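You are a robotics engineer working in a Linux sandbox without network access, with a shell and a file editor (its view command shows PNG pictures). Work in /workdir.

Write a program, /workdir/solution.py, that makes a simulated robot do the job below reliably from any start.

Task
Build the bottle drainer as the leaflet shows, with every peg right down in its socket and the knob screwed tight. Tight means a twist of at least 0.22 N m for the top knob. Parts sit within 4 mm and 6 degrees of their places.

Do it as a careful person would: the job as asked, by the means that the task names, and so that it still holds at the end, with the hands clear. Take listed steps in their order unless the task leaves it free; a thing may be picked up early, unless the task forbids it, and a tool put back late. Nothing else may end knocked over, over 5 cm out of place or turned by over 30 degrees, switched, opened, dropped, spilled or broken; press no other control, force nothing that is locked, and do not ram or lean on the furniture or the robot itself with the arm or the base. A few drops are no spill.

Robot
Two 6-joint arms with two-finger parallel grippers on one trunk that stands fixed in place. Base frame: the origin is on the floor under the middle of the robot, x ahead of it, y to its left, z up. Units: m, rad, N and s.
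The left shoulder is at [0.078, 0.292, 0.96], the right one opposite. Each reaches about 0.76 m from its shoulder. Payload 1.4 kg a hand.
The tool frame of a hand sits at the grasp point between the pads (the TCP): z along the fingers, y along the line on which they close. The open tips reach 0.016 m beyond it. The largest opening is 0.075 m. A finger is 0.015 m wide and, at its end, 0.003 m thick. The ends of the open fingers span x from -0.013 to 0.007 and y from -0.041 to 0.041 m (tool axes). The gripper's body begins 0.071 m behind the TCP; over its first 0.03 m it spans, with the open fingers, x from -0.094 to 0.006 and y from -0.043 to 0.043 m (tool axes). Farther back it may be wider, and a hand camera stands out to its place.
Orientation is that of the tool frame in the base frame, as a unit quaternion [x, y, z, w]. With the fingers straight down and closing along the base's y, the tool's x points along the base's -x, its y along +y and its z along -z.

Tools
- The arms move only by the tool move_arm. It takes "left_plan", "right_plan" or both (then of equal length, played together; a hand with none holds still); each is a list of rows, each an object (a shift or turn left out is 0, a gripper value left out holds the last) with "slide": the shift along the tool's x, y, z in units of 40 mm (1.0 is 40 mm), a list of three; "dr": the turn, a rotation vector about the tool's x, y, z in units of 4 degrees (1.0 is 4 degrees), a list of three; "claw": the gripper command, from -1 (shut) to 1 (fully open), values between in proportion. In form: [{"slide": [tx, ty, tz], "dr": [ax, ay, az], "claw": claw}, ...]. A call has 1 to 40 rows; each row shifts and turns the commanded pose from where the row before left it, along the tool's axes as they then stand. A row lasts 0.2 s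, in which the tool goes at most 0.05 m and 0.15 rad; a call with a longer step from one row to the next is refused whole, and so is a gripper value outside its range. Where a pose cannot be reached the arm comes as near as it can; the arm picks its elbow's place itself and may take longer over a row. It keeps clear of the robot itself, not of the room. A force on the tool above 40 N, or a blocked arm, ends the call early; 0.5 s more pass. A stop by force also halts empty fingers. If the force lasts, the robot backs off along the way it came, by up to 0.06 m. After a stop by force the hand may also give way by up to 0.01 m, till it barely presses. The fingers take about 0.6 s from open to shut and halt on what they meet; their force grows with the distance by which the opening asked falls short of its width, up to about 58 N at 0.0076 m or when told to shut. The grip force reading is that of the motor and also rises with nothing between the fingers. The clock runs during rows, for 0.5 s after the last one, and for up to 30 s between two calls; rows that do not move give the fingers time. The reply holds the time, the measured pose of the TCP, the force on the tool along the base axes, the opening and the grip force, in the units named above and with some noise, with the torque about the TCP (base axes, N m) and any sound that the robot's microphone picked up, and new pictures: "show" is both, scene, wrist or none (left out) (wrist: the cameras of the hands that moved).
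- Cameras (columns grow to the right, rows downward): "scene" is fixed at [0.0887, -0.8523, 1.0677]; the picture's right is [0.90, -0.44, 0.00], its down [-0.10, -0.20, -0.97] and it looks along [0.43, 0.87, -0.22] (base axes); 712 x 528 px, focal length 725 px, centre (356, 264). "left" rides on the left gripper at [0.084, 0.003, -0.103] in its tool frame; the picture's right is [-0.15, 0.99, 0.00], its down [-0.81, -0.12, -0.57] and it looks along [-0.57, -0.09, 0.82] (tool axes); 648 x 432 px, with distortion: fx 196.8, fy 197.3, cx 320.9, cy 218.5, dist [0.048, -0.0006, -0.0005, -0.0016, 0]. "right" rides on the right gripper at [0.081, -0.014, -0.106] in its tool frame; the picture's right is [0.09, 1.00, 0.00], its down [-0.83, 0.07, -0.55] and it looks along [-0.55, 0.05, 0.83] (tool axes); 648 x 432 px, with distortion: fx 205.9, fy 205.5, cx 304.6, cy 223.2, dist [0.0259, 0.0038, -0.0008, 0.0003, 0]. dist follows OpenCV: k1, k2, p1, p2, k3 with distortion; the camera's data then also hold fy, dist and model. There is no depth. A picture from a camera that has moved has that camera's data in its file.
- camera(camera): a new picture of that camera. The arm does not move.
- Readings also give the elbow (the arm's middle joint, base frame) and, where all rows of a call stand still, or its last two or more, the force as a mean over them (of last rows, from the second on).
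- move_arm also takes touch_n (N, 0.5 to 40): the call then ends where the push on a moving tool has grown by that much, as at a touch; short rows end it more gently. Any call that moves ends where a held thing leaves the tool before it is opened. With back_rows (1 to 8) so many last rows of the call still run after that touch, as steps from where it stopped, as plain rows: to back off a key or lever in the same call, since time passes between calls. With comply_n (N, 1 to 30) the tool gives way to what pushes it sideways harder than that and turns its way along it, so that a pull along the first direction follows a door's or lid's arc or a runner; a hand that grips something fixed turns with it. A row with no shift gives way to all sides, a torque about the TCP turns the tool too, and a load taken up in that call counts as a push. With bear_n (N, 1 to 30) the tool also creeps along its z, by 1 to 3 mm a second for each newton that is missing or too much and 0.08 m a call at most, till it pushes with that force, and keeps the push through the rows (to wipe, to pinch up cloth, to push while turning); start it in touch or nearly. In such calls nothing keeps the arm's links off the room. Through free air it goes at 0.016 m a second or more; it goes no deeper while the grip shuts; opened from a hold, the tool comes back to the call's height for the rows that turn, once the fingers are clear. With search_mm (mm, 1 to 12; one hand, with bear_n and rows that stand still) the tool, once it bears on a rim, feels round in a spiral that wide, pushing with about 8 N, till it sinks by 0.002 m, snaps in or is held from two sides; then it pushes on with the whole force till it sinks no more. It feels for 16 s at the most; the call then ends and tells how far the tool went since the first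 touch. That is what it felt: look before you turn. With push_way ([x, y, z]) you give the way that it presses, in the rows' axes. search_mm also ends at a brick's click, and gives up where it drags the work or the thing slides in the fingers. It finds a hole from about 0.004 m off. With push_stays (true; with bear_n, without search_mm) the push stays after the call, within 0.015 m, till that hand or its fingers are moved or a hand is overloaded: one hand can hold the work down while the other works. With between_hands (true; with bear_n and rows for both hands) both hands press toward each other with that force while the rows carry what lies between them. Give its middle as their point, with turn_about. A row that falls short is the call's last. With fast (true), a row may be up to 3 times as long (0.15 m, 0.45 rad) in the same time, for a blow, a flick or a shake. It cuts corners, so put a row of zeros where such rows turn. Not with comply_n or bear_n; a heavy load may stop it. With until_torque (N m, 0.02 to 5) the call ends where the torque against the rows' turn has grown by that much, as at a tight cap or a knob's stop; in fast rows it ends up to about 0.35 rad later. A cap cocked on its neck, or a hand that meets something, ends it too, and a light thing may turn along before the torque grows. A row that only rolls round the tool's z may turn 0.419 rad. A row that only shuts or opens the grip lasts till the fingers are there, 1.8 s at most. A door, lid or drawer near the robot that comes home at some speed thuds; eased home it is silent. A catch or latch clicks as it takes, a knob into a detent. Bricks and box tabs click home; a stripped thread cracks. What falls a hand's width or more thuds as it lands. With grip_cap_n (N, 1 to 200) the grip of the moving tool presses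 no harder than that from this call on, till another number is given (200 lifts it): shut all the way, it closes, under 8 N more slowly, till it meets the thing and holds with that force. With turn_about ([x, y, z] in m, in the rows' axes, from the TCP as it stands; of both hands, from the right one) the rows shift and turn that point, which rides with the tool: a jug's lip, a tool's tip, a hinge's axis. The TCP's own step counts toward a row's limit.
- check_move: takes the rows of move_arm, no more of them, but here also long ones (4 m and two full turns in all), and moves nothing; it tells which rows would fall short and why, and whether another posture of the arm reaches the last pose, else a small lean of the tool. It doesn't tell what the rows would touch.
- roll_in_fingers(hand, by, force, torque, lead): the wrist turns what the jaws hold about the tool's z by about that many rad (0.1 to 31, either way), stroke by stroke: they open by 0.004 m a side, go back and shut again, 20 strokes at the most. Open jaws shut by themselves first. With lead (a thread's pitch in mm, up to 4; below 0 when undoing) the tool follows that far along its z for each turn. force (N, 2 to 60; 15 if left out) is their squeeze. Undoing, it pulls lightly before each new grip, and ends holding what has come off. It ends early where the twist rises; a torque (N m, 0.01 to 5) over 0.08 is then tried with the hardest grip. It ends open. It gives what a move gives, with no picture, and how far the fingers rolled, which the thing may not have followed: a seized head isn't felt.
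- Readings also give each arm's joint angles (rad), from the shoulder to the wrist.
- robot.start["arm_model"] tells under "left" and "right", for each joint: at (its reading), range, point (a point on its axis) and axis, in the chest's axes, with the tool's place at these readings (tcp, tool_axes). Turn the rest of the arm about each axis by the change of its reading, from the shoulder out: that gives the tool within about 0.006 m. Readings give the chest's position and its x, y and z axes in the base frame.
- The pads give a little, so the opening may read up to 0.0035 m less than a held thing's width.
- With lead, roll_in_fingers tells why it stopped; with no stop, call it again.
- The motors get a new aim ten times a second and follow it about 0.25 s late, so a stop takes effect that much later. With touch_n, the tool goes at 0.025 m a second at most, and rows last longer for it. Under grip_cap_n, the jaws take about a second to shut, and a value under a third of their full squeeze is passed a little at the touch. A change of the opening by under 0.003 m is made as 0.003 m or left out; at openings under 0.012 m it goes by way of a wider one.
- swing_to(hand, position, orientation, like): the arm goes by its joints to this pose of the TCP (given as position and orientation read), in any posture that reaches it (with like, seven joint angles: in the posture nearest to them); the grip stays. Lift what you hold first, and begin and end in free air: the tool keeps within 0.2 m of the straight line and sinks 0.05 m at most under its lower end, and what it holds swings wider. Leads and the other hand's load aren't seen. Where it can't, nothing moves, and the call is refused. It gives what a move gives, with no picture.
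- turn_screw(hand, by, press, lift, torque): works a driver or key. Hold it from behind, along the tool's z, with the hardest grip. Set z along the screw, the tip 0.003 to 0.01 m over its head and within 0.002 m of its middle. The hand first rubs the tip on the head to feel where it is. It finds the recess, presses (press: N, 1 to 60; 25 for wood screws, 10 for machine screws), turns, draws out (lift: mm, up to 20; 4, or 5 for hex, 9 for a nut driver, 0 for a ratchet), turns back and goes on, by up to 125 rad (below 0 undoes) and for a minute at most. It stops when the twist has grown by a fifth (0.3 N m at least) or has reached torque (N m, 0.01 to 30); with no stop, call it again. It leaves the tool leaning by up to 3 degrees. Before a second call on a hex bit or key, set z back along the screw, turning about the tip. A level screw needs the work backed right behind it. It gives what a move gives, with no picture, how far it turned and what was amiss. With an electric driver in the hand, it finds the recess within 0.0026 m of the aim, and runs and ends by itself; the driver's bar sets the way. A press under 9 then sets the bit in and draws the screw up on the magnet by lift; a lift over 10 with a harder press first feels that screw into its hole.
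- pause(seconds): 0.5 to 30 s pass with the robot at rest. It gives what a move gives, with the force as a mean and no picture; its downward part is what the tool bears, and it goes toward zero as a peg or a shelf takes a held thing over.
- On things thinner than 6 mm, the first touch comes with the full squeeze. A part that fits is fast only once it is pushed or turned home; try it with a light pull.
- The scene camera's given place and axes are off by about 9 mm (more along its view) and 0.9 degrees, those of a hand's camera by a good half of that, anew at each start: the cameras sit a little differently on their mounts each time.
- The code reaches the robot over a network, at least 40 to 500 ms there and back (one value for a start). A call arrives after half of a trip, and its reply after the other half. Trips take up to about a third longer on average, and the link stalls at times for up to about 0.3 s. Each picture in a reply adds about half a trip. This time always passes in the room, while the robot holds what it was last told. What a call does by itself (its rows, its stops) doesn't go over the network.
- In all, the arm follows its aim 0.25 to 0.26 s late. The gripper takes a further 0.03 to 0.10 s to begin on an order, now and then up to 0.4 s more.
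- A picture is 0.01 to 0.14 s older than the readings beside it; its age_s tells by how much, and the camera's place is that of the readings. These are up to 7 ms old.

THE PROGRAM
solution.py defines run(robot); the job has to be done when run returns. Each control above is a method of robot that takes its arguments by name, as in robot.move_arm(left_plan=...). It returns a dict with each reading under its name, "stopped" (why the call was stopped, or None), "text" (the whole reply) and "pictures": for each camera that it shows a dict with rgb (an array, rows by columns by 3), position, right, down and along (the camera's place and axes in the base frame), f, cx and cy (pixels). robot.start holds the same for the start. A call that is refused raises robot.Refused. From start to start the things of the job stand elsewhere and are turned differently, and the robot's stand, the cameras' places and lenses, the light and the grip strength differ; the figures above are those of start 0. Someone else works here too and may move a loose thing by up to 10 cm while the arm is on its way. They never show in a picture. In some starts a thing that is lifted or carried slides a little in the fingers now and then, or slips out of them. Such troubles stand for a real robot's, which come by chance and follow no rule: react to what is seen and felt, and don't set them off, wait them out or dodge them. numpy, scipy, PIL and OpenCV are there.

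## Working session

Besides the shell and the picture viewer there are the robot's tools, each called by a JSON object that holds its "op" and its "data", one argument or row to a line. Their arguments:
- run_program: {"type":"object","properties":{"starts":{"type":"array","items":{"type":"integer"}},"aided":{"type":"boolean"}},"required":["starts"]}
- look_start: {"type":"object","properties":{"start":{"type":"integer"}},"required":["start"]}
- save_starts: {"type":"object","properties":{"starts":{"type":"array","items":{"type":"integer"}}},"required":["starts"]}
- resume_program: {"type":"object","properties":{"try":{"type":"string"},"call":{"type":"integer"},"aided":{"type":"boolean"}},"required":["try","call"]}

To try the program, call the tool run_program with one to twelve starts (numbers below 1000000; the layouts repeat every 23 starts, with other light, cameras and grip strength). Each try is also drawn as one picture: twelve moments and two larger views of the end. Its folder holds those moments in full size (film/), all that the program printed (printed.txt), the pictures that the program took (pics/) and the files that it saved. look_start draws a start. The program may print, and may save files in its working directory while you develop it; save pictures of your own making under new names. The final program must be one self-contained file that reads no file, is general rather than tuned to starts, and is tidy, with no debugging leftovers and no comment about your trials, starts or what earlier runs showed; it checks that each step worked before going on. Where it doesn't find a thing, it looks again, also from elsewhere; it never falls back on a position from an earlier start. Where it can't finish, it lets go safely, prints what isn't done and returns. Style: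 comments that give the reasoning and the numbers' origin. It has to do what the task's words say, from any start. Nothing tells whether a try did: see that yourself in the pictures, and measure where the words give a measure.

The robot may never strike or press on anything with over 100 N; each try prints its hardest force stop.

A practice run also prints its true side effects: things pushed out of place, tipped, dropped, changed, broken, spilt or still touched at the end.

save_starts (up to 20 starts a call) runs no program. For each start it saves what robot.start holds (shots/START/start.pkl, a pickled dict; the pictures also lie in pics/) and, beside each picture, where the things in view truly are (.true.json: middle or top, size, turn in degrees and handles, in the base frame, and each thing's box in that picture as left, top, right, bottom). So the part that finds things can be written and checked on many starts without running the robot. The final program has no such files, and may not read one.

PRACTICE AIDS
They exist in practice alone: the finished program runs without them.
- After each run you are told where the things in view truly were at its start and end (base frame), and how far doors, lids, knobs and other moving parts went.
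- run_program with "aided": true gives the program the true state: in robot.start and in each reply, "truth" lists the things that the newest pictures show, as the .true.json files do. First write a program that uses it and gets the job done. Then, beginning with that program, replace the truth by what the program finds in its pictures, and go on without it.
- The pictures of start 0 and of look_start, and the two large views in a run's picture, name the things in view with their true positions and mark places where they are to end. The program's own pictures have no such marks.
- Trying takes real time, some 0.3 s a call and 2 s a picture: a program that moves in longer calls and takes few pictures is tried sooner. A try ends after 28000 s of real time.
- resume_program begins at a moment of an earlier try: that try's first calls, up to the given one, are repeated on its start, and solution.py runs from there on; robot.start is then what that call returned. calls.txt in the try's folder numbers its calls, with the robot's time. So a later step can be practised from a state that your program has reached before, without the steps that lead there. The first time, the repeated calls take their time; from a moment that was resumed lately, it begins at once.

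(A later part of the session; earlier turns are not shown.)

```bash
cd /workdir; cat src/60_scene.py
```

```text
# ---------------------------------------------------------------- finding and following things

WORK_REACH = 0.82       # no part farther than this from both shoulders can be taken
STANDING = spread(60, 0.15, 0.05, 12)       # on the table, anywhere near
IN_RACK = spread(0.3, 0.3, 0.5, 0)
SLID = np.r_[mm(4, 0.3, 4), np.array([1.5, 8, 1.5]) * DEG]      # between the pads, in the tool's axes
GRIPPED = np.r_[mm(0.5, 0.5, 0.3), np.array([0.6, 2, 0.6]) * DEG]


def colour_masks(view, grey):
    """Which pixels have which material's colour, judged against the grey of the table.

    Taking ratios to the table removes the camera's colour cast and the strength of the light.
    """
    r, g, b = np.moveaxis(np.log((view.smooth + 10) / (grey + 10)), 2, 0)
    light, warm = (r + g + b) / 3, r - b
    plain = (np.abs(warm) < 0.3) & (np.abs(r - g) < 0.2) & (np.abs(b - g) < 0.25)
    wood = (warm > 0.22) & (r - g > 0.03) & (r - g < 0.6) & (g - b > 0.1)
    return {'red hub': r - g > 0.65, 'green hub': (g - r > 0.22) & (g - b > 0.12),
            'dish': plain & (light > 0.35), 'knob': plain & (light < -0.45),
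            'rack': wood & (light > -1.0), 'peg': wood & (light > -0.4), 'spacer': wood & (light > -0.5),
            'table': plain & (np.abs(warm) < 0.18) & (light > -0.7) & (light < 0.3)}


def templates(thing):
    """The ways a thing may stand, each with points inside it and points on the table around it."""
    name, ring = thing.name, Shape.ring(12)
    if name == 'dish':
        return [(T, np.vstack([0.05 * ring, 0.095 * ring]) + 0.02 * EZ, 0.14 * ring + 0.02 * EZ)
                for T in hinge(2, heading(thing.local) + np.array([0, -20, 20] if thing.parent else [0]) * DEG)]
    if name == 'rack':
        top = np.array([mm(x, y, 28) for x in (0, -36, 36) for y in (0, -56, -28, 28, 56)])
        around = np.clip(ring * 0.12, mm(-62, -82, 0), mm(62, 82, 0)) + 0.014 * EZ
        return [(T, apply(T, top), apply(T, around)) for T in hinge(2, np.arange(0, 360, 15) * DEG)]
    core = SHAPES[name].balls[:, :3]
    if name in MOUTHS:
        return [(T, apply(T, core), 0.07 * ring + 0.02 * EZ) for T in hinge(2, np.arange(0, 60, 15) * DEG)]
    core = np.vstack([core, *(p + 0.009 * ring[::3] for p in core)])
    return [(np.eye(4), core, 0.034 * ring + 0.015 * EZ)]


def enough(thing):
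    """The share of its edges that a thing shows at the least; a hub's own faces differ little in shade."""
    return 0.34 if thing.name in MOUTHS else 0.47


def askew(hub):
    """How far a hub is turned against the post's hexagon."""
    return wrap(heading(hub.in_parent()), 60 * DEG)


class Scene:
    """The things of the job and where they are believed to be."""

    def __init__(self):
        self.belief = Belief()
        self.table = Table(self.belief)
        names = ['dish', 'green hub', 'red hub', 'spacer', 'knob'] + ['rack'] * 2 + ['peg'] * 12
        self.things = [Thing(self.table, name) for name in names]
        self.dish, self.green, self.red, self.spacer, self.knob = self.things[:5]
        self.racks, self.pegs = self.things[5:7], self.things[7:]
        for k, peg in enumerate(self.pegs):
            peg.put(self.racks[k // 6], RACK_HOLES[k % 6], IN_RACK)
        self.cameras, self.surveyed = [], False
        x, y = np.mgrid[0.17:0.88:0.006, -0.72:0.72:0.006].reshape(2, -1)
        self.cells = np.c_[x, y, 0 * x][np.hypot(x - 0.06, np.abs(y) - 0.3) < WORK_REACH]

    def known(self):
        return [t for t in self.things if t.base]

    def standing(self):
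        return [t for t in self.things if t.parent is self.table]

    def save(self):
        return self.belief.save(), [(t.parent, t.local, t.lost) for t in self.things]

    def restore(self, saved):
        self.belief.restore(saved[0])
        for thing, state in zip(self.things, saved[1]):
            thing.parent, thing.local, thing.lost = state

    def located(self, thing):
        return thing.base is not None and not self.root(thing).lost

    def group(self, thing):
        return [t for t in self.things if t.rides_on(thing)]

    def hiders(self, view):
        """All that can block a camera's view."""
        other = next(c for c in self.cameras if c is not view.camera)
        limbs = [Limb(other.hand, k, shape) for k, shape in [*LINKS.items(), (6, other.shape)]]
        return [view.camera.hand, other.hand, *limbs, *self.known()]

    def fit(self, view, things, span=35):
        return Fit(self.belief, view, things, self.hiders(view), span)

    def in_view(self, view, things):
        if not things:
            return []
        return [t for t, seen in zip(things, Outline(view, things, self.hiders(view)).seen) if seen > 3]

    def follow(self, view):
        """Corrects the belief by a picture, and notes in the view how well each thing shows in it."""
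        things, before = self.in_view(view, self.known()), self.belief.save()
        view.report = {}
        while things:
            fit = self.fit(view, things)
            view.report.update(zip(things, zip(fit.hits, fit.seen, fit.whole)))
            # What isn't where it should be must not pull the rest off.
            there = [t for t in things if self.support(view, t) > 0.3 and self.support(view, self.root(t)) > 0.33]
            if len(there) == len(things) and fit.score > 0.4:
                break
            self.belief.restore(before)
            things = there if len(there) < len(things) else []
        view.fitted, after, left_out = things, self.belief.save(), [t for t in view.report if t not in things]
        if things and left_out:     # they were judged by a fit that went wrong, so they are judged again
            fit = self.fit(view, left_out, 0)
            view.report.update(zip(left_out, zip(fit.hits, fit.seen, fit.whole)))
            self.belief.restore(after)

    def second_try(self, view, before, things, loosen):
        """Fits a view again from an earlier belief with more doubt; keeps that if these things fit much better."""
        def merit():
            hits, seen, _ = sum((view.report[t] for t in things if t in view.fitted), np.zeros(3))
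            return np.array([hits, hits / max(seen, 4)])

        first, notes, to_beat = self.belief.save(), (view.report, view.fitted), 1.08 * merit() + [3, 0]
        self.belief.restore(before)
        loosen()
        self.follow(view)
        better = all(merit() > to_beat) or merit()[0] > 1.5 * to_beat[0] + 50
        log(1, '   second try', len(things), better, merit(), to_beat)
        if not better:
            self.belief.restore(first)
            view.report, view.fitted = notes

    def likeliest(self, view, thing, choices, put, span):
        """Puts a thing in each of several ways, and keeps the one that fits the picture best."""
        before, results = self.save(), []
        for choice in choices:
            put(choice)
            fit = self.fit(view, self.group(thing), span)
            results.append((fit.hits.sum() - 0.3 * fit.seen.sum(), self.save(), fit))
            self.restore(before)
        log(1, '   likeliest', thing.name, [round(t[0]) for t in results])
        _, after, fit = max(results, key=lambda result: result[0])
        self.restore(after)
        return fit

    def find_spin(self, view, spins):
        """Finds by about which of these angles the dish has turned."""
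        yaw = heading(self.dish.in_parent())
        return self.likeliest(view, self.dish, spins, lambda spin: self.dish.face(yaw + spin, 5 * DEG), 15)

    def find_tip(self, view, peg):
        """Finds how far a peg that is held over a hub has pivoted between the pads.

        The edge of its tip is easily mistaken for the socket's, so this goes by where the wood's
        colour gives way to green, to red or to the dark of the hole.
        """
        pivots = np.arange(-14, 14, 0.4) * DEG
        T = inv(view.camera.pose()) @ peg.parent.pose() @ hinge(1, pivots) @ peg.in_parent()
        tips = np.c_[5 * MM * unit(inv(T)[:, :3, 3] * [1, 1, 0]), np.ones(len(T))]
        colour = np.log(sample(view.smooth, view.project((T @ tips[..., None])[:, :3, 0])) + 10)
        r, g, b = (colour - np.median(colour[:12], axis=0)).T
        wood = (r - g > -0.2) & (r - g < 0.35) & (r + g + b > -3)
        pivot = pivots[np.cumsum(wood - 0.5).argmax()]
        log(1, '   tip', round(pivot / DEG, 1))
        if abs(pivot) > 1.5 * DEG and pivot < pivots[-1]:
            peg.put(peg.parent, turn(pivot * EY) @ peg.in_parent(), GRIPPED, pivot=np.zeros(3))

    @staticmethod
    def root(thing):
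        return Scene.root(thing.parent) if isinstance(thing.parent, Thing) else thing

    def hubs_on(self, thing):
        return [hub for hub in (self.red, self.green) if hub.parent is thing]

    def disturb(self, thing, by):
        """Allows for a touch having moved what bears a thing, by about so many millimetres and degrees.

        The heavy dish doesn't turn at a touch. Its hubs do, on the hexagon, and the upper one more easily.
        """
        root = self.root(thing)
        root.loosen(spread(by, 0, 0, by * (root is not self.dish)))
        for hub, turned in zip(self.hubs_on(root), (4, 2)):
            hub.loosen(spread(0.2, 0, 0.2, turned))

    def tally(self, view, thing):
        return np.sum([view.report.get(t, (0, 0, 0)) for t in self.group(thing)], axis=0)

    def support(self, view, thing):
        """The share of a thing's expected edges, and of those of what it bears, that the view has."""
        hits, seen, _ = self.tally(view, thing)
        return hits / max(seen, 4)

    def shows(self, view, thing, least=None):
        """True if the view shows the thing where it is believed to be, False if not, None if it can't tell."""
        _, seen, whole = self.tally(view, thing)
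        if seen < 12 or seen < min(0.4 * whole, 80):
            return None
        return bool(self.support(view, thing) > (least or enough(thing)))

    def update(self, view):
        """Follows the known things in a picture and searches it for those that are missing."""
        standing = self.standing()
        for thing in standing:
            thing.loosen(spread(0.2, 0, 0, 0.1))       # so that an early error doesn't stay for good
        before = self.belief.save()
        self.follow(view)
        found, expected, _ = sum((self.tally(view, t) for t in standing), np.zeros(3))
        if found < 0.55 * expected:
            self.second_try(view, before, self.things, view.camera.hand.loosen)
        for thing in standing:
            if self.shows(view, thing) is not None:
                thing.lost = not self.shows(view, thing, 0.3)
        self.search(view, [t for t in self.things if not t.parent and t.name != 'peg'
                           or t in standing and (t.lost or self.shows(view, t) is False)])

    def unexplained(self, view, skip):
        """Colour masks of the picture, and a mask of what no hand and no known thing covers."""
        to_camera = inv(view.camera.pose())
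        px = np.mgrid[0:view.size[0]:3, 0:view.size[1]:3].T + 1.0
        rays = np.dstack([(px - view.centre) / view.f, np.ones(px.shape[:2])])
        solids = merge(h.shape.placed(to_camera @ h.pose(), 3 * MM) for h in self.hiders(view) if h not in skip)
        free = ~hidden(2 * rays.reshape(-1, 3), solids).reshape(px.shape[:2])
        free = cv2.resize(free.astype(np.uint8), tuple(view.size), interpolation=cv2.INTER_NEAREST) & view.valid
        cells = self.cells[::7]
        cells = cells[(np.abs(cells[:, 0] - 0.55) < 0.22) & (np.abs(cells[:, 1]) < 0.55)]
        px = view.project(apply(to_camera @ self.table.pose(), cells))
        px = px[sample(free, px) > 0]
        grey = np.median(sample(view.smooth, px) if len(px) > 20 else view.smooth.reshape(-1, 3), axis=0)
        return colour_masks(view, grey), free

    def candidates(self, view, name, masks, free, ways):
        """The poses at which the colours suggest such a thing: a few at each of the likeliest places."""
        to_camera = inv(view.camera.pose()) @ self.table.pose()
        layers = (np.dstack([masks[name], masks['table'], free]) & free[..., None]).astype(np.float32)

        def share(cells, points):
            return sample(layers, view.project(apply(to_camera, cells[:, None] + points))).mean(1).T

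        scores = np.zeros((len(ways), len(self.cells)))
        for score, (_, core, around) in zip(scores, ways):
            i = share(self.cells, core[::len(core) // 4])[0] > 0.35
            (inner, _, shown), (outer, table, open_) = share(self.cells[i], core), share(self.cells[i], around)
            score[i] = inner / np.maximum(shown, 0.7) - outer / np.maximum(open_, 0.3) - (table < 0.15)
        for _ in range(4):
            near = norm(self.cells - self.cells[scores.max(0).argmax()]) < norm(ways[0][2]).min()
            local = scores * near
            for k in np.argsort(-local.max(1))[:6]:
                if local[k].max() > max(0.4, local.max() - 0.25):
                    yield local[k].max(), shift(self.cells[local[k].argmax()]) @ ways[k][0]
            scores[:, near] = 0

    def find(self, view, thing, masks, free):
        """Searches a picture for a thing by its colour, and accepts it if its outline fits there too."""
        group, before, best = self.group(thing), self.save(), None
        guesses = list(self.candidates(view, thing.name, masks, free, templates(thing)))
        if self.hubs_on(thing):     # they hide much of its colour, and it may only have turned
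            guesses += [(0.6, T) for T in thing.in_parent() @ hinge(2, np.arange(-24, 25, 12) * DEG)]
        for colour, T in guesses:
            thing.put(self.table, T, STANDING)
            for hub in self.hubs_on(thing):
                hub.face(heading(hub.in_parent()) - askew(hub), 3 * DEG)
            fit = self.fit(view, group, span=12 if thing is self.dish else 8)
            merit = fit.score + 0.2 * colour
            shown = fit.seen.sum() > max(10, 0.65 * Outline(view, group, []).seen.sum(), 0.35 * fit.whole.sum())
            log(2, '   cand', thing.name, T[:2, 3], round(colour, 2), round(fit.score, 2), fit.seen.sum().round(), shown)
            if shown and fit.score > enough(thing) + 0.07 and (best is None or merit > best[0]):
                best = merit, self.save(), fit
            self.restore(before)
        if best:
            _, after, fit = best
            self.restore(after)
            if self.hubs_on(thing):     # only the pegs tell one sixth of a turn from the next
                fit = self.find_spin(view, np.arange(0, 360, 60) * DEG)
            thing.lost = False
            view.report.update(zip(group, zip(fit.hits, fit.seen, fit.whole)))
            log(1, '   found', thing.name, thing.pose()[:2, 3], round(fit.score, 2))
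        return bool(best)

    def search(self, view, wanted):
        """Looks for these things in a picture, the large ones first."""
        wanted, masks = sorted(wanted, key=lambda t: list(SHAPES).index(t.name)), None
        for thing in list(wanted):
            masks = masks or self.unexplained(view, [t for t in self.things if self.root(t) in wanted])
            if self.find(view, thing, *masks):
                wanted.remove(thing)
                masks = None

    def ridges(self, view):
        """A function that tells, for rows of points along rods, how far this view speaks for or against each.

        A wooden rod is a pale ridge whose colour differs in the same way from that on both its sides.
        """
        masks, free = self.unexplained(view, [self.dish, *self.racks])
        colour, to_camera = np.log(view.smooth + 10), inv(view.camera.pose())
        layers = np.dstack([masks['peg'] | masks['dish'], free]).astype(np.float32)

        def rate(points, radius):
            X = apply(to_camera, points)
            beside = (radius + 5 * MM) * unit(np.cross(X[:, :1], X[:, -1:]))
            px = view.project(X)
            a, b = (sample(colour, px) - sample(colour, view.project(X + way * beside)) for way in (-1, 1))
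            pale, shown = np.moveaxis(sample(layers, px), 2, 0)
            return shown * (pale * np.maximum((a * b).sum(2), 0) / (norm(a) * norm(b) + 0.015) - 0.4)
        return rate

    def find_fallen(self, view, thing, ratings, around):
        """Finds a rod that may lie or lean in any way: draws poses, and draws again around the best of them."""
        radius, length = RODS[thing.name] * self.table.scale
        stations = np.r_[-0.6, 0.6, np.linspace(-0.45, 0.45, 7)][:, None] * length
        weights = np.r_[-1, -1, np.ones(7)] / 5        # so that one clear view of it gives 1
        solids, n = merge(t.shape.placed(t.pose()) for t in self.known()), 10000
        best, floor = np.zeros((0, 2, 3)), self.table.height
        for _ in range(12):
            far, high, steep = DICE.uniform(size=(3, n, 1))
            middle = np.c_[around[:2] + 0.13 * far * DICE.normal(size=(n, 2)), floor + radius + 0.2 * high ** 6]
            fresh = np.stack([middle, DICE.normal(size=(n, 3)) * np.c_[np.ones((n, 2)), 5 * steep ** 5]], axis=1)
            near = np.repeat(best, 60, axis=0)
            near += DICE.normal(size=near.shape) * DICE.uniform(size=(len(near), 1, 1)) ** 2 * [[0.02], [0.25]]
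            rods = np.vstack([best, near, fresh])
            rods[:, 1] = unit(rods[:, 1])
            points = rods[:, :1] + stations * rods[:, 1:]
            score = sum(rate(points, radius) for rate in ratings) @ weights
            top = np.argsort(-score)[:3000]
            inner = points[top, 2:]
            room = np.minimum(gaps(np.pad(inner, ((0, 0), (0, 0), (0, 1))), solids, 0.02), inner[..., 2] - floor)
            top = top[room.min(1) > radius - 3 * MM][:150]
            best = rods[top]
        log(1, '   fallen', len(ratings), score[top[0]].round(2), best[0, 0], best[0, 1])
        if score[top[0]] < 1.9:
            return
        before, (middle, axis) = self.save(), best[0]
        axis = axis * np.sign(axis[2])
        R = rot(np.arctan2(axis[1], axis[0]) * EZ) @ rot(angle(EZ, axis) * EY)
        doubt = spread(3, 3, 4, 4) * max(1, (middle[2] - floor) / 0.025)    # more where no ground fixes its height
        thing.put(self.table, pose(R, middle - axis * length / 2 - floor * EZ), doubt, middle - floor * EZ)
        fit = self.fit(view, [thing], 6)
        log(1, '   fallen fit', round(fit.score, 2), round(fit.seen.sum()), thing.middle, thing.pose()[:3, 2])
        if fit.score < 0.6 or fit.seen.sum() < 25:
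            self.restore(before)
        elif norm((middle - self.dish.pose()[:3, 3])[:2]) < RIM * self.table.scale:
            thing.pass_to(self.dish)
```

```bash
cd /workdir; cat src/85_handle.py
```

```text
# ---------------------------------------------------------------- taking and fitting parts

WAYS = np.arange(30, 390, 15) * DEG     # the ways round a part; every fourth has the pads on a hexagon's flats

# How each part is taken: the height of the grasp point, its width there, its weight in N, and the
# least, best and greatest pitch of the hand against its axis. A pitched hand lets the post pass
# the gripper's body and gives the camera a view from the side.
Grip = collections.namedtuple('Grip', 'height width weight pitches')
GRIPS = {'peg': Grip(99 * MM, 13 * MM, 0.15, (10, 20, 70)),
         'spacer': Grip(45 * MM, 32 * MM, 0.3, (30, 45, 65)),
         'knob': Grip(24 * MM, 35 * MM, 0.3, (15, 35, 70)),
         'dish': Grip(178 * MM, 16 * MM, 0.0, (25, 40, 70)),
         **{name: Grip(48 * MM, 28 * MM, 1.8, (30, 50, 65)) for name in MOUTHS}}
SLACK = 15 * MM         # how much wider than a part the fingers open
ABOVE = 45 * MM         # from this far above its grasp the hand comes straight down
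ASIDE = mm(0, 0, 0, -2, 2)      # by try: later ones probe along the line of sight, where pictures tell least
LIFTS = np.array([shift(z * EZ) for z in (0, ABOVE / 2, ABOVE)])


class Seat:
    """Where a part belongs: its pose on the parent, and how far above that it first meets the parent."""

    def __init__(self, name, parent, local, entry):
        self.name, self.parent, self.local, self.entry = name, parent, local, entry
        self.period = 4 if name in MOUTHS else 1        # of the ways round, every so many fit
        self.sweep = 5 if name == 'knob' and entry else 0       # and by so many it is then turned in
        self.rest = entry * (name == 'knob')            # how proud it still is when it is let go
        self.part, self.checked, self.repairs = None, False, 0

    @property
    def allowed(self):
        """How proud its part may look.

        4 mm are allowed, and the pictures tell it to about 1 mm. A peg is easily pushed once more,
        so it is judged strictly at first.
        """
        return self.rest + mm(1.8, 2.8, 3.6)[min(2, self.repairs + (self.name != 'peg'))]

    def pose(self, level):
        """The part's pose at this height above where it first meets the parent."""
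        return rigid(self.parent.pose() @ self.local @ shift(self.entry * EZ)) @ shift(level * EZ)

    @property
    def depth(self):
        return self.entry * norm(self.parent.pose()[:3, 0])

    def offset(self, thing):
        """Where a part's foot is, seen from where it first meets the parent."""
        return apply(inv(self.pose(0)), thing.pose()[:3, 3])

    def way(self, thing):
        return heading(inv(self.pose(0)) @ thing.pose())

    def hand(self, thing, level, way=None):
        """The pose of the hand that has its part at this level, turned this way round or as it is."""
        return self.pose(level) @ turn((self.way(thing) if way is None else way) * EZ) @ inv(thing.in_parent())

    def put(self, thing, way, proud):
        """Takes a part to be in this seat. A peg can lean in a rack's wide hole, or while it isn't deep."""
        self.part, self.checked = thing, False
        thing.put(self.parent, self.local @ pose(rot(way * EZ), proud * EZ), np.zeros(6))
        lean = 3 if self.parent.name == 'rack' else 0.7 + 0.15 * proud / MM * (thing.name == 'peg')
        sigma = spread(0.3, 4 if self.entry else 0.15, lean, 2.5 * (thing.name in MOUTHS))
        thing.belief.loosen(thing.at, adjoint(pose(self.local[:3, :3])) * sigma)

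    def receive(self, thing):
        way = self.way(thing)
        self.put(thing, way - wrap(way, 60 * DEG), self.rest)

    @property
    def proud(self):
        """How far its part is from being right down."""
        return self.offset(self.part)[2] + self.depth

    def push(self, force):
        T = self.pose(0)
        return wrench(-force * T[:3, 2], T[:3, 3])

    def costs(self, space, grips):
        """For each grip (the hand's pose on the part), turned in 24 steps, how hard it is to fit the part."""
        levels = np.array([self.pose(z) for z in (0, 30 * MM, -min(self.depth, 42 * MM))])
        cost = space.cost(levels @ hinge(2, WAYS - WAYS[0])[:, None] @ grips[:, None, None])
        return np.max([np.roll(cost, k, 1) for k in range(self.sweep + 1)], axis=0)


Option = collections.namedtuple('Option', 'cost arm thing grip seat')


class Fitter(Crew):
    """Takes parts and fits them to their seats."""

    def __init__(self, robot):
        super().__init__(robot)
        self.tries = 0      # how often the held part has been offered to a seat
        self.over = None    # the seat that it last left or was brought to

    def opening(self, name):
        return GRIPS[name].width * self.table.scale + SLACK

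    def grips(self, thing):
        """The hand's poses on a part, by kind and by way round, and what speaks against each."""
        height, width, _, (least, best, most) = GRIPS[thing.name]
        if thing.lying:
            # The fingers' corners, 15 mm beyond the TCP and 7 mm beside it, stay 3 mm above the ground.
            pitch, deep = np.r_[-70:-20:10, 40:120:10][:, None], width / 2 * self.table.scale - 3 * MM
            short = 15 * MM - (deep - 7 * MM * np.abs(np.cos(pitch * DEG))) / np.abs(np.sin(pitch * DEG))
            against = 2.0 * (pitch < 0)     # the camera would see the part end on
        else:
            # Holding a broad part with only the fingers' ends gains some reach.
            pitch, short = np.array(list(itertools.product(
                range(least, most + 1, 5), mm(0, 9, 14) if width > 20 * MM else (0,)))).T[..., None]
            against = ((pitch - best) / 30) ** 2 + (short / (10 * MM)) ** 4
        poses = shift(height * self.table.scale * EZ) @ slant(WAYS, pitch * DEG)
        poses[..., 3] -= short[..., None] * poses[..., 2]
        askew = {'dish': (0, np.inf, np.inf, np.inf), **dict.fromkeys(MOUTHS, (0, 0.7, np.inf, 0.7))}
        return poses, against + np.resize(askew.get(thing.name, 0), len(WAYS))

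    def taking(self, arm, thing, ignore=()):
        """How hard each grip is to reach on a thing where it is."""
        grips, against = self.grips(thing)
        space = Space(self.scene, arm, self.opening(thing.name), [thing, *ignore], alone=True)
        return against + space.cost(LIFTS @ rigid(thing.pose()) @ grips[:, :, None])

    def options(self, things, seats, ignore=()):
        """For each seat, the easiest way to bring one of these things to it."""
        grips, best = self.grips(things[0])[0], {}
        for arm in self.arms:
            taking = np.array([self.taking(arm, thing, ignore) for thing in things])
            space = Space(self.scene, arm, self.opening(things[0].name), [*things, *ignore], alone=True)
            for seat in seats if np.isfinite(taking.min()) else ():
                fitting = seat.costs(space, grips[:, 0]).reshape(len(grips), -1, seat.period).min(1)
                cost = taking + np.tile(fitting, len(WAYS) // seat.period) + 0.3 * self.parked(arm)
                k, i, j = np.unravel_index(cost.argmin(), cost.shape)
                if seat not in best or cost.min() < best[seat].cost:
                    best[seat] = Option(cost.min(), arm, things[k], grips[i, j], seat)
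        return [best.get(seat, Option(np.inf, None, None, None, seat)) for seat in seats]

    def grasp(self, arm, thing, grip, way_in=EZ):
        """Comes down on a thing, guided by the hand's camera, and shuts the fingers on it."""
        def hand_at(lift):
            return shift(lift * way_in) @ rigid(thing.pose()) @ grip

        self.park(self.other(arm))
        self.go(arm, arm.hand.solve(hand_at(ABOVE)), self.opening(thing.name))
        self.confirm(arm, thing, hand_at)
        arm.way_out = arm.hand.pose()
        arm.slide(hand_at(0), free=True)
        self.close_in(arm, thing, hand_at)

    def confirm(self, arm, thing, hand_at):
        """Checks by a new picture that a thing is still where its grasp was planned."""
        planned = hand_at(0)
        view = self.look(arm)
        there = self.scene.located(thing) and self.scene.shows(view, thing, 0.45 if thing.lying else 0.3) is not False
        moved = norm((hand_at(0) - planned)[:3, 3]) > 10 * MM or norm(rotvec(hand_at(0) @ inv(planned))) > 0.2
        if not there and not moved and (thing.lying or thing.parent in self.scene.racks and not thing.parent.lost):
            thing.fall()
        if moved or not there:
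            raise Trouble(f'the {thing.name} is not where it was')

    def close_in(self, arm, thing, hand_at):
        """Shuts the fingers once a picture shows them to stand right."""
        for tries_left in range(4, -1, -1):
            self.confirm(arm, thing, hand_at)
            log(1, '   at grasp', ((inv(hand_at(0)) @ arm.hand.pose())[:3, 3] * 1e3).round(1))
            off = norm((hand_at(0) - arm.hand.pose())[:3, 3])
            # Friction leaves the hand some millimetres off; by far more only if something is in its way.
            if not (tries_left and 3.5 * MM < off < 20 * MM):
                break
            arm.slide(hand_at(12 * MM), free=True)
            arm.slide(hand_at(0), free=True)
        if off <= 3.5 * MM:
            if thing.lying:     # down to the ground, to have as much as can be between the pads
                arm.slide(hand_at(-4 * MM), 2 * MM)
            arm.jaws(0)
            log(1, '   shut', arm.hand.gap, round(GRIPS[thing.name].width * self.table.scale, 4))
        if not self.holds(arm, thing):
            if thing.lying:
                thing.fall()
            raise Trouble(f'the fingers did not get hold of the {thing.name}')

    def holds(self, arm, thing):
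        # The pads give by up to 3.5 mm, and a hub is 4 mm wider over its corners.
        return abs(arm.hand.gap - GRIPS[thing.name].width * self.table.scale) < 5 * MM

    def take(self, arm, thing, grip, way_in=EZ):
        """Grasps a part, which from then on rides on the hand."""
        self.grasp(arm, thing, grip, way_in)
        root = self.scene.root(thing)
        self.tries, self.over = int(thing.lying), Seat(thing.name, thing.parent, thing.in_parent(), 0)
        thing.pass_to(arm.hand)
        # Shutting fingers bring a part to their middle and set its axis along their pads.
        T, point = thing.local, GRIPS[thing.name].height * self.table.scale * EZ
        R = swing(T[:3, 2], T[:3, 2] * [1, 0, 1]) @ T[:3, :3]
        if thing.name in MOUTHS:
            R = R @ rot(wrap(np.arctan2(R[1, 1], R[1, 0]), 60 * DEG) * EZ)
        thing.local = pose(R, apply(T, point) * [1, 0, 1] - R @ point)
        self.doubt(thing, GRIPPED)
        if root is not thing:
            self.scene.disturb(root, 2)
        arm.bear(GRIPS[thing.name].weight * self.table.scale ** 3)

    def lift(self, arm, thing, height=ABOVE):
        arm.way_out = shift(height * EZ) @ arm.hand.pose()
        self.back_off(arm)
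        self.watch(arm, thing)

    def doubt(self, thing, sigma):
        """Allows for a held part having moved between the pads; a hub can also roll from flats to corners."""
        thing.loosen(sigma, pivot=np.zeros(3))
        if thing.name in MOUTHS:
            self.scene.belief.loosen(thing.at, 5 * sigma[3] * np.r_[0, 0, 0, thing.in_parent()[:3, 2]][:, None])

    def watch(self, arm, thing, over=None):
        """Looks how a part sits in the fingers, and at whatever else is in view."""
        if not self.holds(arm, thing):
            raise Trouble(f'the {thing.name} slipped out of the fingers')
        self.doubt(thing, 0.3 * GRIPPED * [1, 1, 1, 1, 2.5 if thing.name == 'peg' and self.tries < 2 else 1, 1])
        view, was = arm.view(), thing.in_parent()
        if over in (self.scene.green, self.scene.red) and self.tries < 2:
            self.scene.find_tip(view, thing)
        before = self.scene.belief.save()
        self.look(arm, view)
        if thing.name in MOUTHS or self.tries < 2:
            self.scene.second_try(view, before, [thing], lambda: self.doubt(thing, SLID))
        # Only a hub has edges enough for one camera to tell how it has slid.
        now = thing.in_parent()
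        along = (inv(now) - inv(was))[2, 3]
        slid = thing.name not in MOUTHS and (abs(along) > 2.5 * MM or angle(now[:3, 2], was[:3, 2]) > 4 * DEG)
        if self.tries < 2 and (slid or self.scene.shows(view, thing, 0.3) is False):
            thing.put(arm.hand, was, GRIPPED, pivot=np.zeros(3))
            self.tries = 1
            raise Trouble(f'the {thing.name} may have slid in the fingers')

    def cross_check(self, arm, thing):
        """Shows a held part to the other hand's camera, midway between the arms.

        Its own hand's camera lies in the plane in which it slides and pivots, and so hardly sees how.
        """
        other, was = self.other(arm), thing.in_parent()
        x, z, pitch = np.array(list(itertools.product((0.3, 0.36, 0.42), (0.92, 1.0, 1.08, 1.16), (20, 35, 50)))).T
        poses = slant(arm.side * 50 * DEG, pitch * DEG)
        poses[:, :3, 3] = np.c_[x, 0 * x, z]
        self.park(other)
        cost = Space(self.scene, arm).cost(poses[:, None], 29 * MM) + 3 * z
        self.go(arm, arm.hand.solve(poses[cost.argmin()]))
        self.go(other, Space(self.scene, other).viewpoint(other.camera, thing.middle, 0.22, 25 * DEG))

        def pivoted(angle_):
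            thing.put(arm.hand, turn(angle_ * EY) @ was, np.zeros(6))
            self.doubt(thing, SLID)

        self.doubt(thing, SLID)
        fit = self.scene.likeliest(self.look(other), thing, np.arange(-30, 31, 10) * DEG, pivoted, 15)
        log(1, '   crossed', round(fit.score, 2), round(fit.seen.sum()), ((thing.in_parent() @ inv(was))[:3, 3] * 1e3).round(1), (rotvec(thing.in_parent() @ inv(was)) / DEG).round(1))
        if fit.score < enough(thing):
            thing.put(arm.hand, was, GRIPPED, pivot=np.zeros(3))
        self.look(arm)

    def enter(self, arm, thing, seat):
        """Brings a held part over its seat, lines it up by eye and leads it in.

        The arm comes to rest a millimetre or two off, by chance. So the part goes down in small steps:
        the first ones teach the arm its lag, and each of the last is another chance at a light force.
        """
        def hand_at(level, twist=0.0):
            return seat.hand(thing, level, way + twist) @ shift(aside)

        def sinks(level, twist=0.0):
            arm.slide(hand_at(level, twist), 2.5 * MM)
            log(1, '   in', (seat.offset(thing) * 1e3).round(1), (rotvec(inv(seat.pose(0) @ turn(way * EZ)) @ rigid(thing.pose())) / DEG).round(1), arm.force)
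            return seat.offset(thing)[2] < level + 4.5 * MM and norm(seat.offset(thing)[:2]) < 6 * MM

        space = Space(self.scene, arm, self.opening(thing.name), [thing], alone=True)
        cost = seat.costs(space, inv(thing.in_parent())[None])[0, ::seat.period]
        way, aside = WAYS[cost.argmin() * seat.period] - WAYS[0], ASIDE[self.tries % len(ASIDE)] * EX
        self.over = seat
        self.park(self.other(arm))
        self.go(arm, arm.hand.solve(hand_at(30 * MM)))
        self.watch(arm, thing)
        log(1, '   at 30', (seat.offset(thing) * 1e3).round(1))
        if seat.entry and not self.scene.located(seat.parent) or norm(seat.offset(thing) - 30 * MM * EZ) > 20 * MM:
            raise Trouble(f'the {seat.parent.name} is not where it was')
        arm.way_out = hand_at(30 * MM)
        arm.slide(hand_at(10 * MM), 4 * MM, free=True)
        self.watch(arm, thing, seat.parent)
        log(1, '   at 10', (seat.offset(thing) * 1e3).round(1))
        for level in mm(7, 4.5, 2.5, 1.5, 1):
            arm.slide(hand_at(level), 2.5 * MM, free=level > 2 * MM)
            log(1, '   near', (seat.offset(thing) * 1e3).round(1))
            if level < 3 * MM and norm(seat.offset(thing)[:2]) < 1.3 * MM + norm(aside):
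                break
        if seat.entry > 10 * MM:
            self.scene.disturb(seat.parent, 1)
            if not [sinks(level) for level in mm(-2.5, -4, -5.5, -8)][-1]:
                raise Trouble(f'the {thing.name} did not go in')
        if thing.name in MOUTHS and seat.entry:
            taper = (HEX_TOP - POST) * self.table.scale
            for twist in (0, 0, 4, -4, 8, -8, 13, -13, 19, -19):
                if sinks(taper - 10 * MM, twist * DEG):
                    return
                sinks(taper + 10 * MM)
                self.watch(arm, thing)
            raise Trouble(f'the {thing.name} does not pass onto the hexagon')

    def press_home(self, arm, thing, seat):
        """Pushes a peg in, harder and harder, till it is down."""
        # Aiming 3 mm ahead adds up to 8 N; from about 30 N on the peg slides between the pads.
        force, way = 4, seat.way(thing)
        while force < 26:
            before = seat.offset(thing)[2]
            arm.slide(seat.hand(thing, before - 3 * MM, way), MM, wrenches=seat.push(force))
            *aside, level = seat.offset(thing)
            log(1, '   push', force, (seat.offset(thing) * 1e3).round(1), round(seat.depth * 1e3, 1), (arm.force @ seat.pose(0)[:3, :3]).round(1))
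            if np.hypot(*aside) > 12 * MM or force < 15 and level < -seat.depth - 8 * MM:
                raise Trouble('the peg has missed its socket')
            # Under a hard push, the arm's give makes the peg seem up to 4 mm deeper than it is.
            if force >= 10 and before - MM < level < -seat.depth or force >= 19 and level < -seat.depth - 4 * MM:
                return
            force += 3 * (level > before - 5 * MM)

    def lower(self, arm, thing, seat):
        """Leads a part down the post as far as the open hand has room."""
        poses = np.array([seat.hand(thing, -z) for z in np.linspace(min(30 * MM, seat.depth), seat.depth, 50)])
        q, space = arm.hand.solve(poses), Space(self.scene, arm, self.opening(thing.name), [thing])
        barred = (arm.hand.leeway(q) < 0.03) | ~(space.clearance(np.nan_to_num(q)) > 4 * MM)
        arm.slide(poses[max(0, np.argmax(np.r_[barred, True]) - 1)])
        log(1, '   lowered', (seat.offset(thing) * 1e3).round(1), round(seat.depth * 1e3, 1), arm.force)

    def release(self, arm, thing, seat):
        """Lets a part go in its seat, looks how it has settled, and draws the hand off it."""
        arm.way_out = shift(max(ABOVE, -20 * MM - seat.offset(thing)[2]) * seat.pose(0)[:3, 2]) @ arm.hand.pose()
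        arm.bear(0)
        seat.receive(thing)
        arm.jaws(self.opening(thing.name))
        self.scene.disturb(thing, 1.5)
        view = self.look(arm)
        compare(self)
        seat.checked = not seat.entry or self.gauge(view, seat) < seat.allowed
        self.back_off(arm)

    def gauge(self, view, seat):
        """How far a view shows a part to be from right down; inf if it isn't there, NaN if the view can't tell."""
        thing, before = seat.part, self.scene.save()
        way = seat.way(thing)
        # A peg's sides fit at any depth, and only its end tells, so each depth is tried.
        for deepest in sorted({SOCKET, max(SOCKET, seat.entry)}):
            fit = self.scene.likeliest(view, thing, np.arange(0, deepest, 5 * MM), lambda z: seat.put(thing, way, z), 8)
            doubt = np.sqrt(np.trace(self.scene.belief.P[thing.at, thing.at][:3, :3]))
            log(1, '   proud', round(seat.proud * 1e3, 1), round(fit.score, 2), round(fit.seen.sum()), round(doubt * 1e3, 1))
            if fit.score > (0.47 if thing.name == 'peg' else 0.33) and doubt < 1.5 * MM:
                return seat.proud
        self.scene.restore(before)
        # Where there is no such part, chance gives up to a quarter of its edges.
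        return np.inf if fit.seen.sum() > 15 and fit.score < 0.3 else np.nan
```

```bash
cd /workdir; cat src/90_main.py; cat dev/lib.py
```

```text
# ---------------------------------------------------------------- the job

class Job(Turner):
    """Works through the leaflet's steps; each step goes on from whatever state a mishap has left."""

    def __init__(self, robot):
        super().__init__(robot)
        scene = self.scene
        self.stack = {part: Seat(part.name, self.dish, shift((BOSS + k * STACK) * EZ), POST - BOSS - k * STACK)
                      for k, part in enumerate([scene.green, scene.spacer, scene.red, scene.knob])}
        self.sockets = {hub: [Seat('peg', hub, T @ shift(-SOCKET * EZ), SOCKET) for T in MOUTHS[hub.name]]
                        for hub in (scene.green, scene.red)}
        self.holes = [Seat('peg', rack, T, RACK_TOP - T[2, 3]) for rack in scene.racks for T in RACK_HOLES]
        self.spots = []     # places on the table from which parts were taken
        self.home = None    # where the dish is meant to stand

    def steps(self):
        """What is to be done, in the leaflet's order: each step's name and its action."""
        def part(thing):
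            return [(f'fit the {thing.name}', lambda: self.fill([self.stack[thing]], 1))]

        def pegs(hub):
            return [(f'fit peg {n} in the {hub.name}', functools.partial(self.fill, self.sockets[hub], n))
                    for n in range(1, 7)] + [
                (f'look over the {hub.name}', lambda: self.inspect(hub)),
                (f'get every peg of the {hub.name} right down', lambda: self.fill(self.sockets[hub], 6))]

        scene = self.scene
        return [('raise the hands', self.wake), ('look over the table', self.survey), ('find the post', self.find_key),
                *part(scene.green), *pegs(scene.green),
                ('set the green hub straight', lambda: self.centre(scene.green)),
                *part(scene.spacer), *part(scene.red), *part(scene.knob),
                ('screw the knob tight', lambda: self.tighten(self.stack[scene.knob])), *pegs(scene.red)]

    def held(self):
        return next(((arm, t) for arm in self.arms for t in self.scene.things if t.parent is arm.hand), None)

    def loose(self, name):
        fitted = [seat.part for seat in itertools.chain(self.stack.values(), *self.sockets.values())]
        return [t for t in self.scene.things if t.name == name and t not in fitted]

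    def in_the_way(self, pegs):
        """Those of the pegs that keep the hands from a part that comes later."""
        for part, seat in reversed(self.stack.items()):
            if part.parent is self.table:
                now, free = (self.options([part], [seat], [self.dish, *gone])[0] for gone in ([], pegs))
                log(1, '   way', part.name, round(now.cost, 1), round(free.cost, 1))
                if now.cost > free.cost + 2:
                    space = Space(self.scene, free.arm, self.opening(part.name))
                    balls = space.spheres(free.arm.hand.solve(LIFTS @ rigid(part.pose()) @ free.grip))
                    return [p for p in pegs if gaps(balls, p.shape.placed(p.pose()), 0.03).min() < 12 * MM]
        return []

    def plan(self, things, seats, easy=1.6):
        """The best way to bring one of the things to a seat; to make it easy, the drainer is turned or shifted."""
        for moves_left in range(4, -1, -1):
            options = self.options(things, seats)
            best = min(options, key=lambda option: option.cost)
            log(1, '   costs', [round(o.cost, 1) for o in options], best.arm and (best.arm.name, round(np.arctan2(-best.grip[2, 0], -best.grip[2, 2]) / DEG)))
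            change = moves_left and best.cost > easy and self.better_place(things, seats, best.cost)
            if not change:
                return best
            spin, move = change
            here = self.dish.pose()[:3, 3]
            if self.home is None or move.any() or norm(self.home - here) > 0.025:
                self.home = here + move
            handle = next(t for t in (self.scene.knob, self.scene.red, self.dish) if t.rides_on(self.dish))
            self.shove(handle, max(spin, -STROKE), (self.home - here) * [1, 1, 0])

    def track_down(self, peg, seats):
        """Looks for a fallen peg near where it fell; it may have dropped into a hole or a socket."""
        place = peg.fell_at
        near = [s for s in self.holes + seats if norm((s.pose(0)[:3, 3] - place)[:2]) < 0.08 and self.vacant(s, peg)]
        with contextlib.suppress(NoWay):
            if near:        # from a new side each time, since a peg behind a hole may seem to stand in it
                view = self.look_at(self.nearest(place)[0], place, 0.25, 30 * DEG, DICE.uniform(-40, 40) * DEG)
                fit = self.scene.likeliest(view, peg, near, lambda seat: peg.put(seat.parent, seat.local, IN_RACK), 6)
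                log(1, '   in a hole?', round(fit.score, 2), round(fit.seen.sum()))
                if fit.score < 0.65 or fit.seen.sum() < 20:
                    peg.parent = None
        with contextlib.suppress(Trouble):
            self.seek([peg], views=4)
        for seat in self.holes + seats if peg.parent else ():
            T = inv(seat.pose(0)) @ peg.pose()
            if angle(T[:3, 2], EZ) < 15 * DEG and norm(apply(inv(seat.pose(0)), peg.middle)[:2]) < 12 * MM:
                seat.put(peg, 0, 0)
                raise Trouble(f'the peg has dropped into the {seat.parent.name}')

    def choices(self, seats):
        """The parts that may go into these seats, in groups: the most urgent first."""
        def cost(thing):
            return min(option.cost for option in self.options([thing], seats))

        things = [t for t in self.loose(seats[0].name) if self.scene.located(t)]
        for thing in things:
            if thing.lying:
                before = cost(thing)
                thing.flip()
                if cost(thing) > before:
                    thing.flip()
                yield [thing]
        upright = [t for t in things if not t.lying]
        if seats[0].name == 'peg':
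            yield self.in_the_way(upright)
        yield upright

    def fetch(self, seats):
        """Finds, takes and lifts a part for one of these seats."""
        name = seats[0].name
        self.seek([self.dish])
        for peg in self.scene.pegs:
            if not peg.parent and name == 'peg':
                self.track_down(peg, seats)
        self.seek(self.loose(name))
        for things in filter(None, self.choices(seats)):
            cost, arm, thing, grip, _ = self.plan(things, seats)
            if np.isfinite(cost):
                if thing.parent is self.table and not thing.lying:
                    self.spots.append(thing.in_parent())
                self.take(arm, thing, grip)
                return self.lift(arm, thing)
        for thing in self.loose(name):
            if thing.lying:     # something else may have been taken for it
                thing.fall()
        raise Trouble(f'no hand can bring the {name} to its seat')

    def easiest(self, arm, thing, seats):
        """Of these seats, the one to which a part is brought most easily as it is held; None if to none."""
        space = Space(self.scene, arm, self.opening(thing.name), [thing], alone=True)
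        costs = [seat.costs(space, inv(thing.in_parent())[None])[0, ::seat.period].min() for seat in seats]
        return seats[np.argmin(costs)] if np.isfinite(costs).any() else None

    def set_down(self):
        """Puts a held part back where a part has stood; a peg into a rack or, failing that, on top of one."""
        if not self.held():
            return
        arm, thing = self.held()
        self.tries += 1
        seats = [Seat(thing.name, self.table, T, 0) for T in self.spots]
        if thing.name == 'peg':
            seats += [Seat('peg', rack, shift((0, y, RACK_TOP)), 0) for rack in self.scene.racks for y in mm(-22, 22)]
            seats = self.holes if self.tries < len(ASIDE) + 4 else seats
        seat = self.easiest(arm, thing, [seat for seat in seats if self.vacant(seat, thing)])
        if not seat:
            raise Trouble(f'there is no place to put the {thing.name} down')
        self.enter(arm, thing, seat)
        self.lower(arm, thing, seat)
        self.release(arm, thing, seat)

    def vacant(self, seat, thing):
        solids = merge(t.shape.placed(t.pose()) for t in self.scene.known() if t not in (thing, seat.parent))
        return gaps(carry(seat.pose(0), thing.shape.balls), solids, 0.01).min() > 5 * MM

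    def fill(self, seats, count):
        """Fits parts till so many of these seats are filled, and checks that each is right down."""
        while True:
            if not self.held():
                for seat in seats:
                    self.settle(seat)
            free = [seat for seat in seats if not seat.part]
            if len(seats) - len(free) >= count:
                return
            if not self.held():
                self.fetch(free)
            arm, thing = self.held()
            if self.tries and thing.name not in MOUTHS:
                self.cross_check(arm, thing)
            self.tries += 1
            self.seek([self.dish])
            seat = self.easiest(arm, thing, free)
            if not seat or self.tries >= len(ASIDE):
                self.set_down()
                raise Trouble(f"the {thing.name} couldn't be fitted as it sat in the fingers")
            self.enter(arm, thing, seat)
            {'peg': self.press_home, 'knob': self.start_knob}.get(thing.name, self.lower)(arm, thing, seat)
            self.release(arm, thing, seat)

    def settle(self, seat):
        """Looks till one view shows a part right down or three show that it isn't; then takes hold of it again."""
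        thing, heights = seat.part, []
        if not thing or seat.checked:
            return
        point = apply(thing.pose(), GRIPS[thing.name].height * EZ)
        for aside, arm in itertools.product((0, 40, -40), self.nearest(point)):
            with contextlib.suppress(NoWay):
                height = self.gauge(self.look_at(arm, point, 0.18, 35 * DEG, aside * DEG), seat)
                heights += [] if np.isnan(height) else [height]
            if len(heights) == 3 or min(heights, default=1) < seat.allowed:
                break
        # Where the pictures can't tell, it counts that the part was felt to go in.
        seat.checked = len(heights) < 3 or min(heights) < seat.allowed
        if seat.checked:
            return
        if np.isinf(np.median(heights)):
            seat.part = None
            thing.fall()
            raise Trouble(f'the {thing.name} is not in its seat')
        seat.repairs += 1
        option = self.plan([thing], [seat], easy=4)
        if np.isinf(option.cost):
            raise Trouble(f'the {thing.name} is not right down, and no hand can get at it')
        self.take(option.arm, thing, option.grip, unit(thing.pose()[:3, 2]))
        seat.part, self.over = None, seat
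        if thing.name == 'peg':     # pulling it out would lift a loose hub, so it is set straight and pushed again
            self.press_home(option.arm, thing, seat)
            self.release(option.arm, thing, seat)
        else:
            self.lift(option.arm, thing, 20 * MM - seat.offset(thing)[2])
        raise Trouble(f'the {thing.name} was not right down')

    def inspect(self, hub):
        """Gauges all of a hub's pegs once more. One camera alone sees some of them end on, or not at all."""
        point, seats = apply(hub.pose(), 0.07 * EZ), self.sockets[hub]
        for arm in self.nearest(point):
            with contextlib.suppress(NoWay):
                view = seats and self.look_at(arm, point, 0.22, 35 * DEG)
                for seat in seats:
                    seat.checked = self.gauge(view, seat) < seat.allowed
            seats = [seat for seat in seats if not seat.checked]

    def recover(self):
        """Frees the hands after a mishap; a part that is still held stays held."""
        for arm in self.arms:
            thing = next((t for t in self.scene.things if t.parent is arm.hand), None)
            if thing and not self.holds(arm, thing):
                # Over a seat it may have dropped into it; the next looks will tell.
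                (self.over.receive if norm(self.over.offset(thing)[:2]) < 8 * MM else Thing.fall)(thing)
                thing = None
                arm.bear(0)
            if not thing and arm.opening == 0:
                arm.jaws(min(OPEN, arm.hand.gap + SLACK))
            self.back_off(arm)

    def persist(self, what, step, attempts=12):
        """Tries a step till it works."""
        for _ in range(attempts):
            try:
                keep(self, '%03d' % DBG['calls'])
                self.recover()
                step()
                log(1, 'done', what, DBG['t'])
                return True
            except (Trouble, ValueError, IndexError) as why:    # the latter two: a fit or a plan without a solution
                print(f'Trying to {what}: {why}.')
                log(1, 'TROUBLE', what, why, 'P', DBG['n'], 'c', DBG['calls'], '<'.join(f.name for f in traceback.extract_tb(why.__traceback__)[::-1]))
        return False

    def clear_away(self):
        for arm in self.arms:
            self.park(arm)


def run(robot):
    """Builds the drainer; where a step fails for good, puts down what is held and tells what is left."""
    robot = Spy(robot)  # dev
    job = Job(robot)
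    steps = job.steps()
    while steps and job.persist(*steps[0]):
        steps.pop(0)
    job.persist('put down what is held', job.set_down)
    job.persist('clear the hands away', job.clear_away)
    print('Not done: ' + '; '.join(what for what, _ in steps) if steps else 'The drainer is built.')
import glob,sys,pickle,json,time
for f in sorted(glob.glob('/workdir/src/[0-9]*.py')): exec(compile(open(f).read(),f,'exec'))
from ld import *
np.set_printoptions(suppress=True,linewidth=200,precision=3)
def truth(s):
    th={}
    for s2 in (s%23,s%23+23):
      for f in glob.glob(f'/workdir/shots/{s2}/pics/000_*.true.json'):
        for t in json.load(open(f))['things']: th.setdefault((t['name'],tuple(np.round(t['centre'][:2],3))),t)
      if len(th)>=16: break
    return list(th.values())
def layout(s):
    T=truth(s);d=[t for t in T if 'dish' in t['name']][0];sc=(d['size'][0]+d['size'][2])/.435;zt=d['foot_top_z'][0]
    L={}
    for t in T:
        n={'drip dish':'dish','wooden spacer':'spacer','top knob':'knob'}.get(t['name'],t['name'])
        if n in SHAPES: L[n]=pose(rot(EZ*t['yaw']*DEG),t['centre'][:2]+[zt])
    Q=np.array([t['centre'] for t in T if 'drainer peg' in t['name']])
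    for sg in(1,-1):
        q=Q[Q[:,1]*sg>0][:,:2]
        u,s_,vt=np.linalg.svd(q-q.mean(0));L['rack%d'%sg]=pose(rot(EZ*np.arctan2(vt[1,1],vt[1,0])),[*q.mean(0),zt])
    return L,sc,zt
exec(open('/workdir/dev/dbg.py').read())
def truth(s):
    th={}
    for f in glob.glob(f'/workdir/shots/{s}/pics/000_*.true.json'):
        for t in json.load(open(f))['things']: th[(t['name'],tuple(t['centre']))]=t
    return list(th.values())
def rundir(r): return glob.glob('/workdir/runs/'+r.replace('_','_start'))[0]
def state(r,name): return loads(open(sorted(glob.glob(rundir(r)+f'/s_{name}*.bin'))[0],'rb').read())
def picture(r,n):
    F=sorted(glob.glob(rundir(r)+'/pics/*.png'),key=lambda f:int(f.split('/')[-1].split('_')[0]));f=F[n+2 if any('scene' in f for f in F[:3]) else n-1];p=json.load(open(f[:-3]+'json'));p['rgb']=cv2.imread(f)[:,:,::-1];return p

def records(r,name):
    f=open(rundir(r)+'/'+name+'.pkl','rb');L=[]
    try:
        while 1: L.append(pickle.load(f))
    except EOFError: return L

class End(BaseException): pass
class Replay:
    "gives the recorded replies of a run from a call on (the run must have begun at call 0)"
    class Refused(Exception): pass
    def __init__(s,r,call,last=10**6):
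        s.r,s.C,s.i,s.last=r,records(r,'calls'),call,last;DBG.update(save=False,states=False,calls=call)
        DBG['shots']=sum(n=='camera' for n,_ in s.C[:call+1]);DBG['n']=DBG['shots']+10*(call>20)
    def __getattr__(s,n):
        if n.startswith('__'): raise AttributeError(n)
        def call(**kw):
            s.i+=1
            if s.i>=min(len(s.C),s.last) or s.C[s.i][0]!=n: raise End(s.i,n)
            x=dict(s.C[s.i][1]);DBG['calls']=s.i
            if x.get('truth'): DBG['truth']=x['truth']
            if n=='camera': DBG['shots']+=1;x['pictures']={kw['camera']:picture(s.r,DBG['shots'])}
            return x
        return call
def replay(r,call,last=10**6):
    c=state(r,'%03d'%call);R=Replay(r,call,last)
    for a in c.arms: a.robot=R
    return c
```

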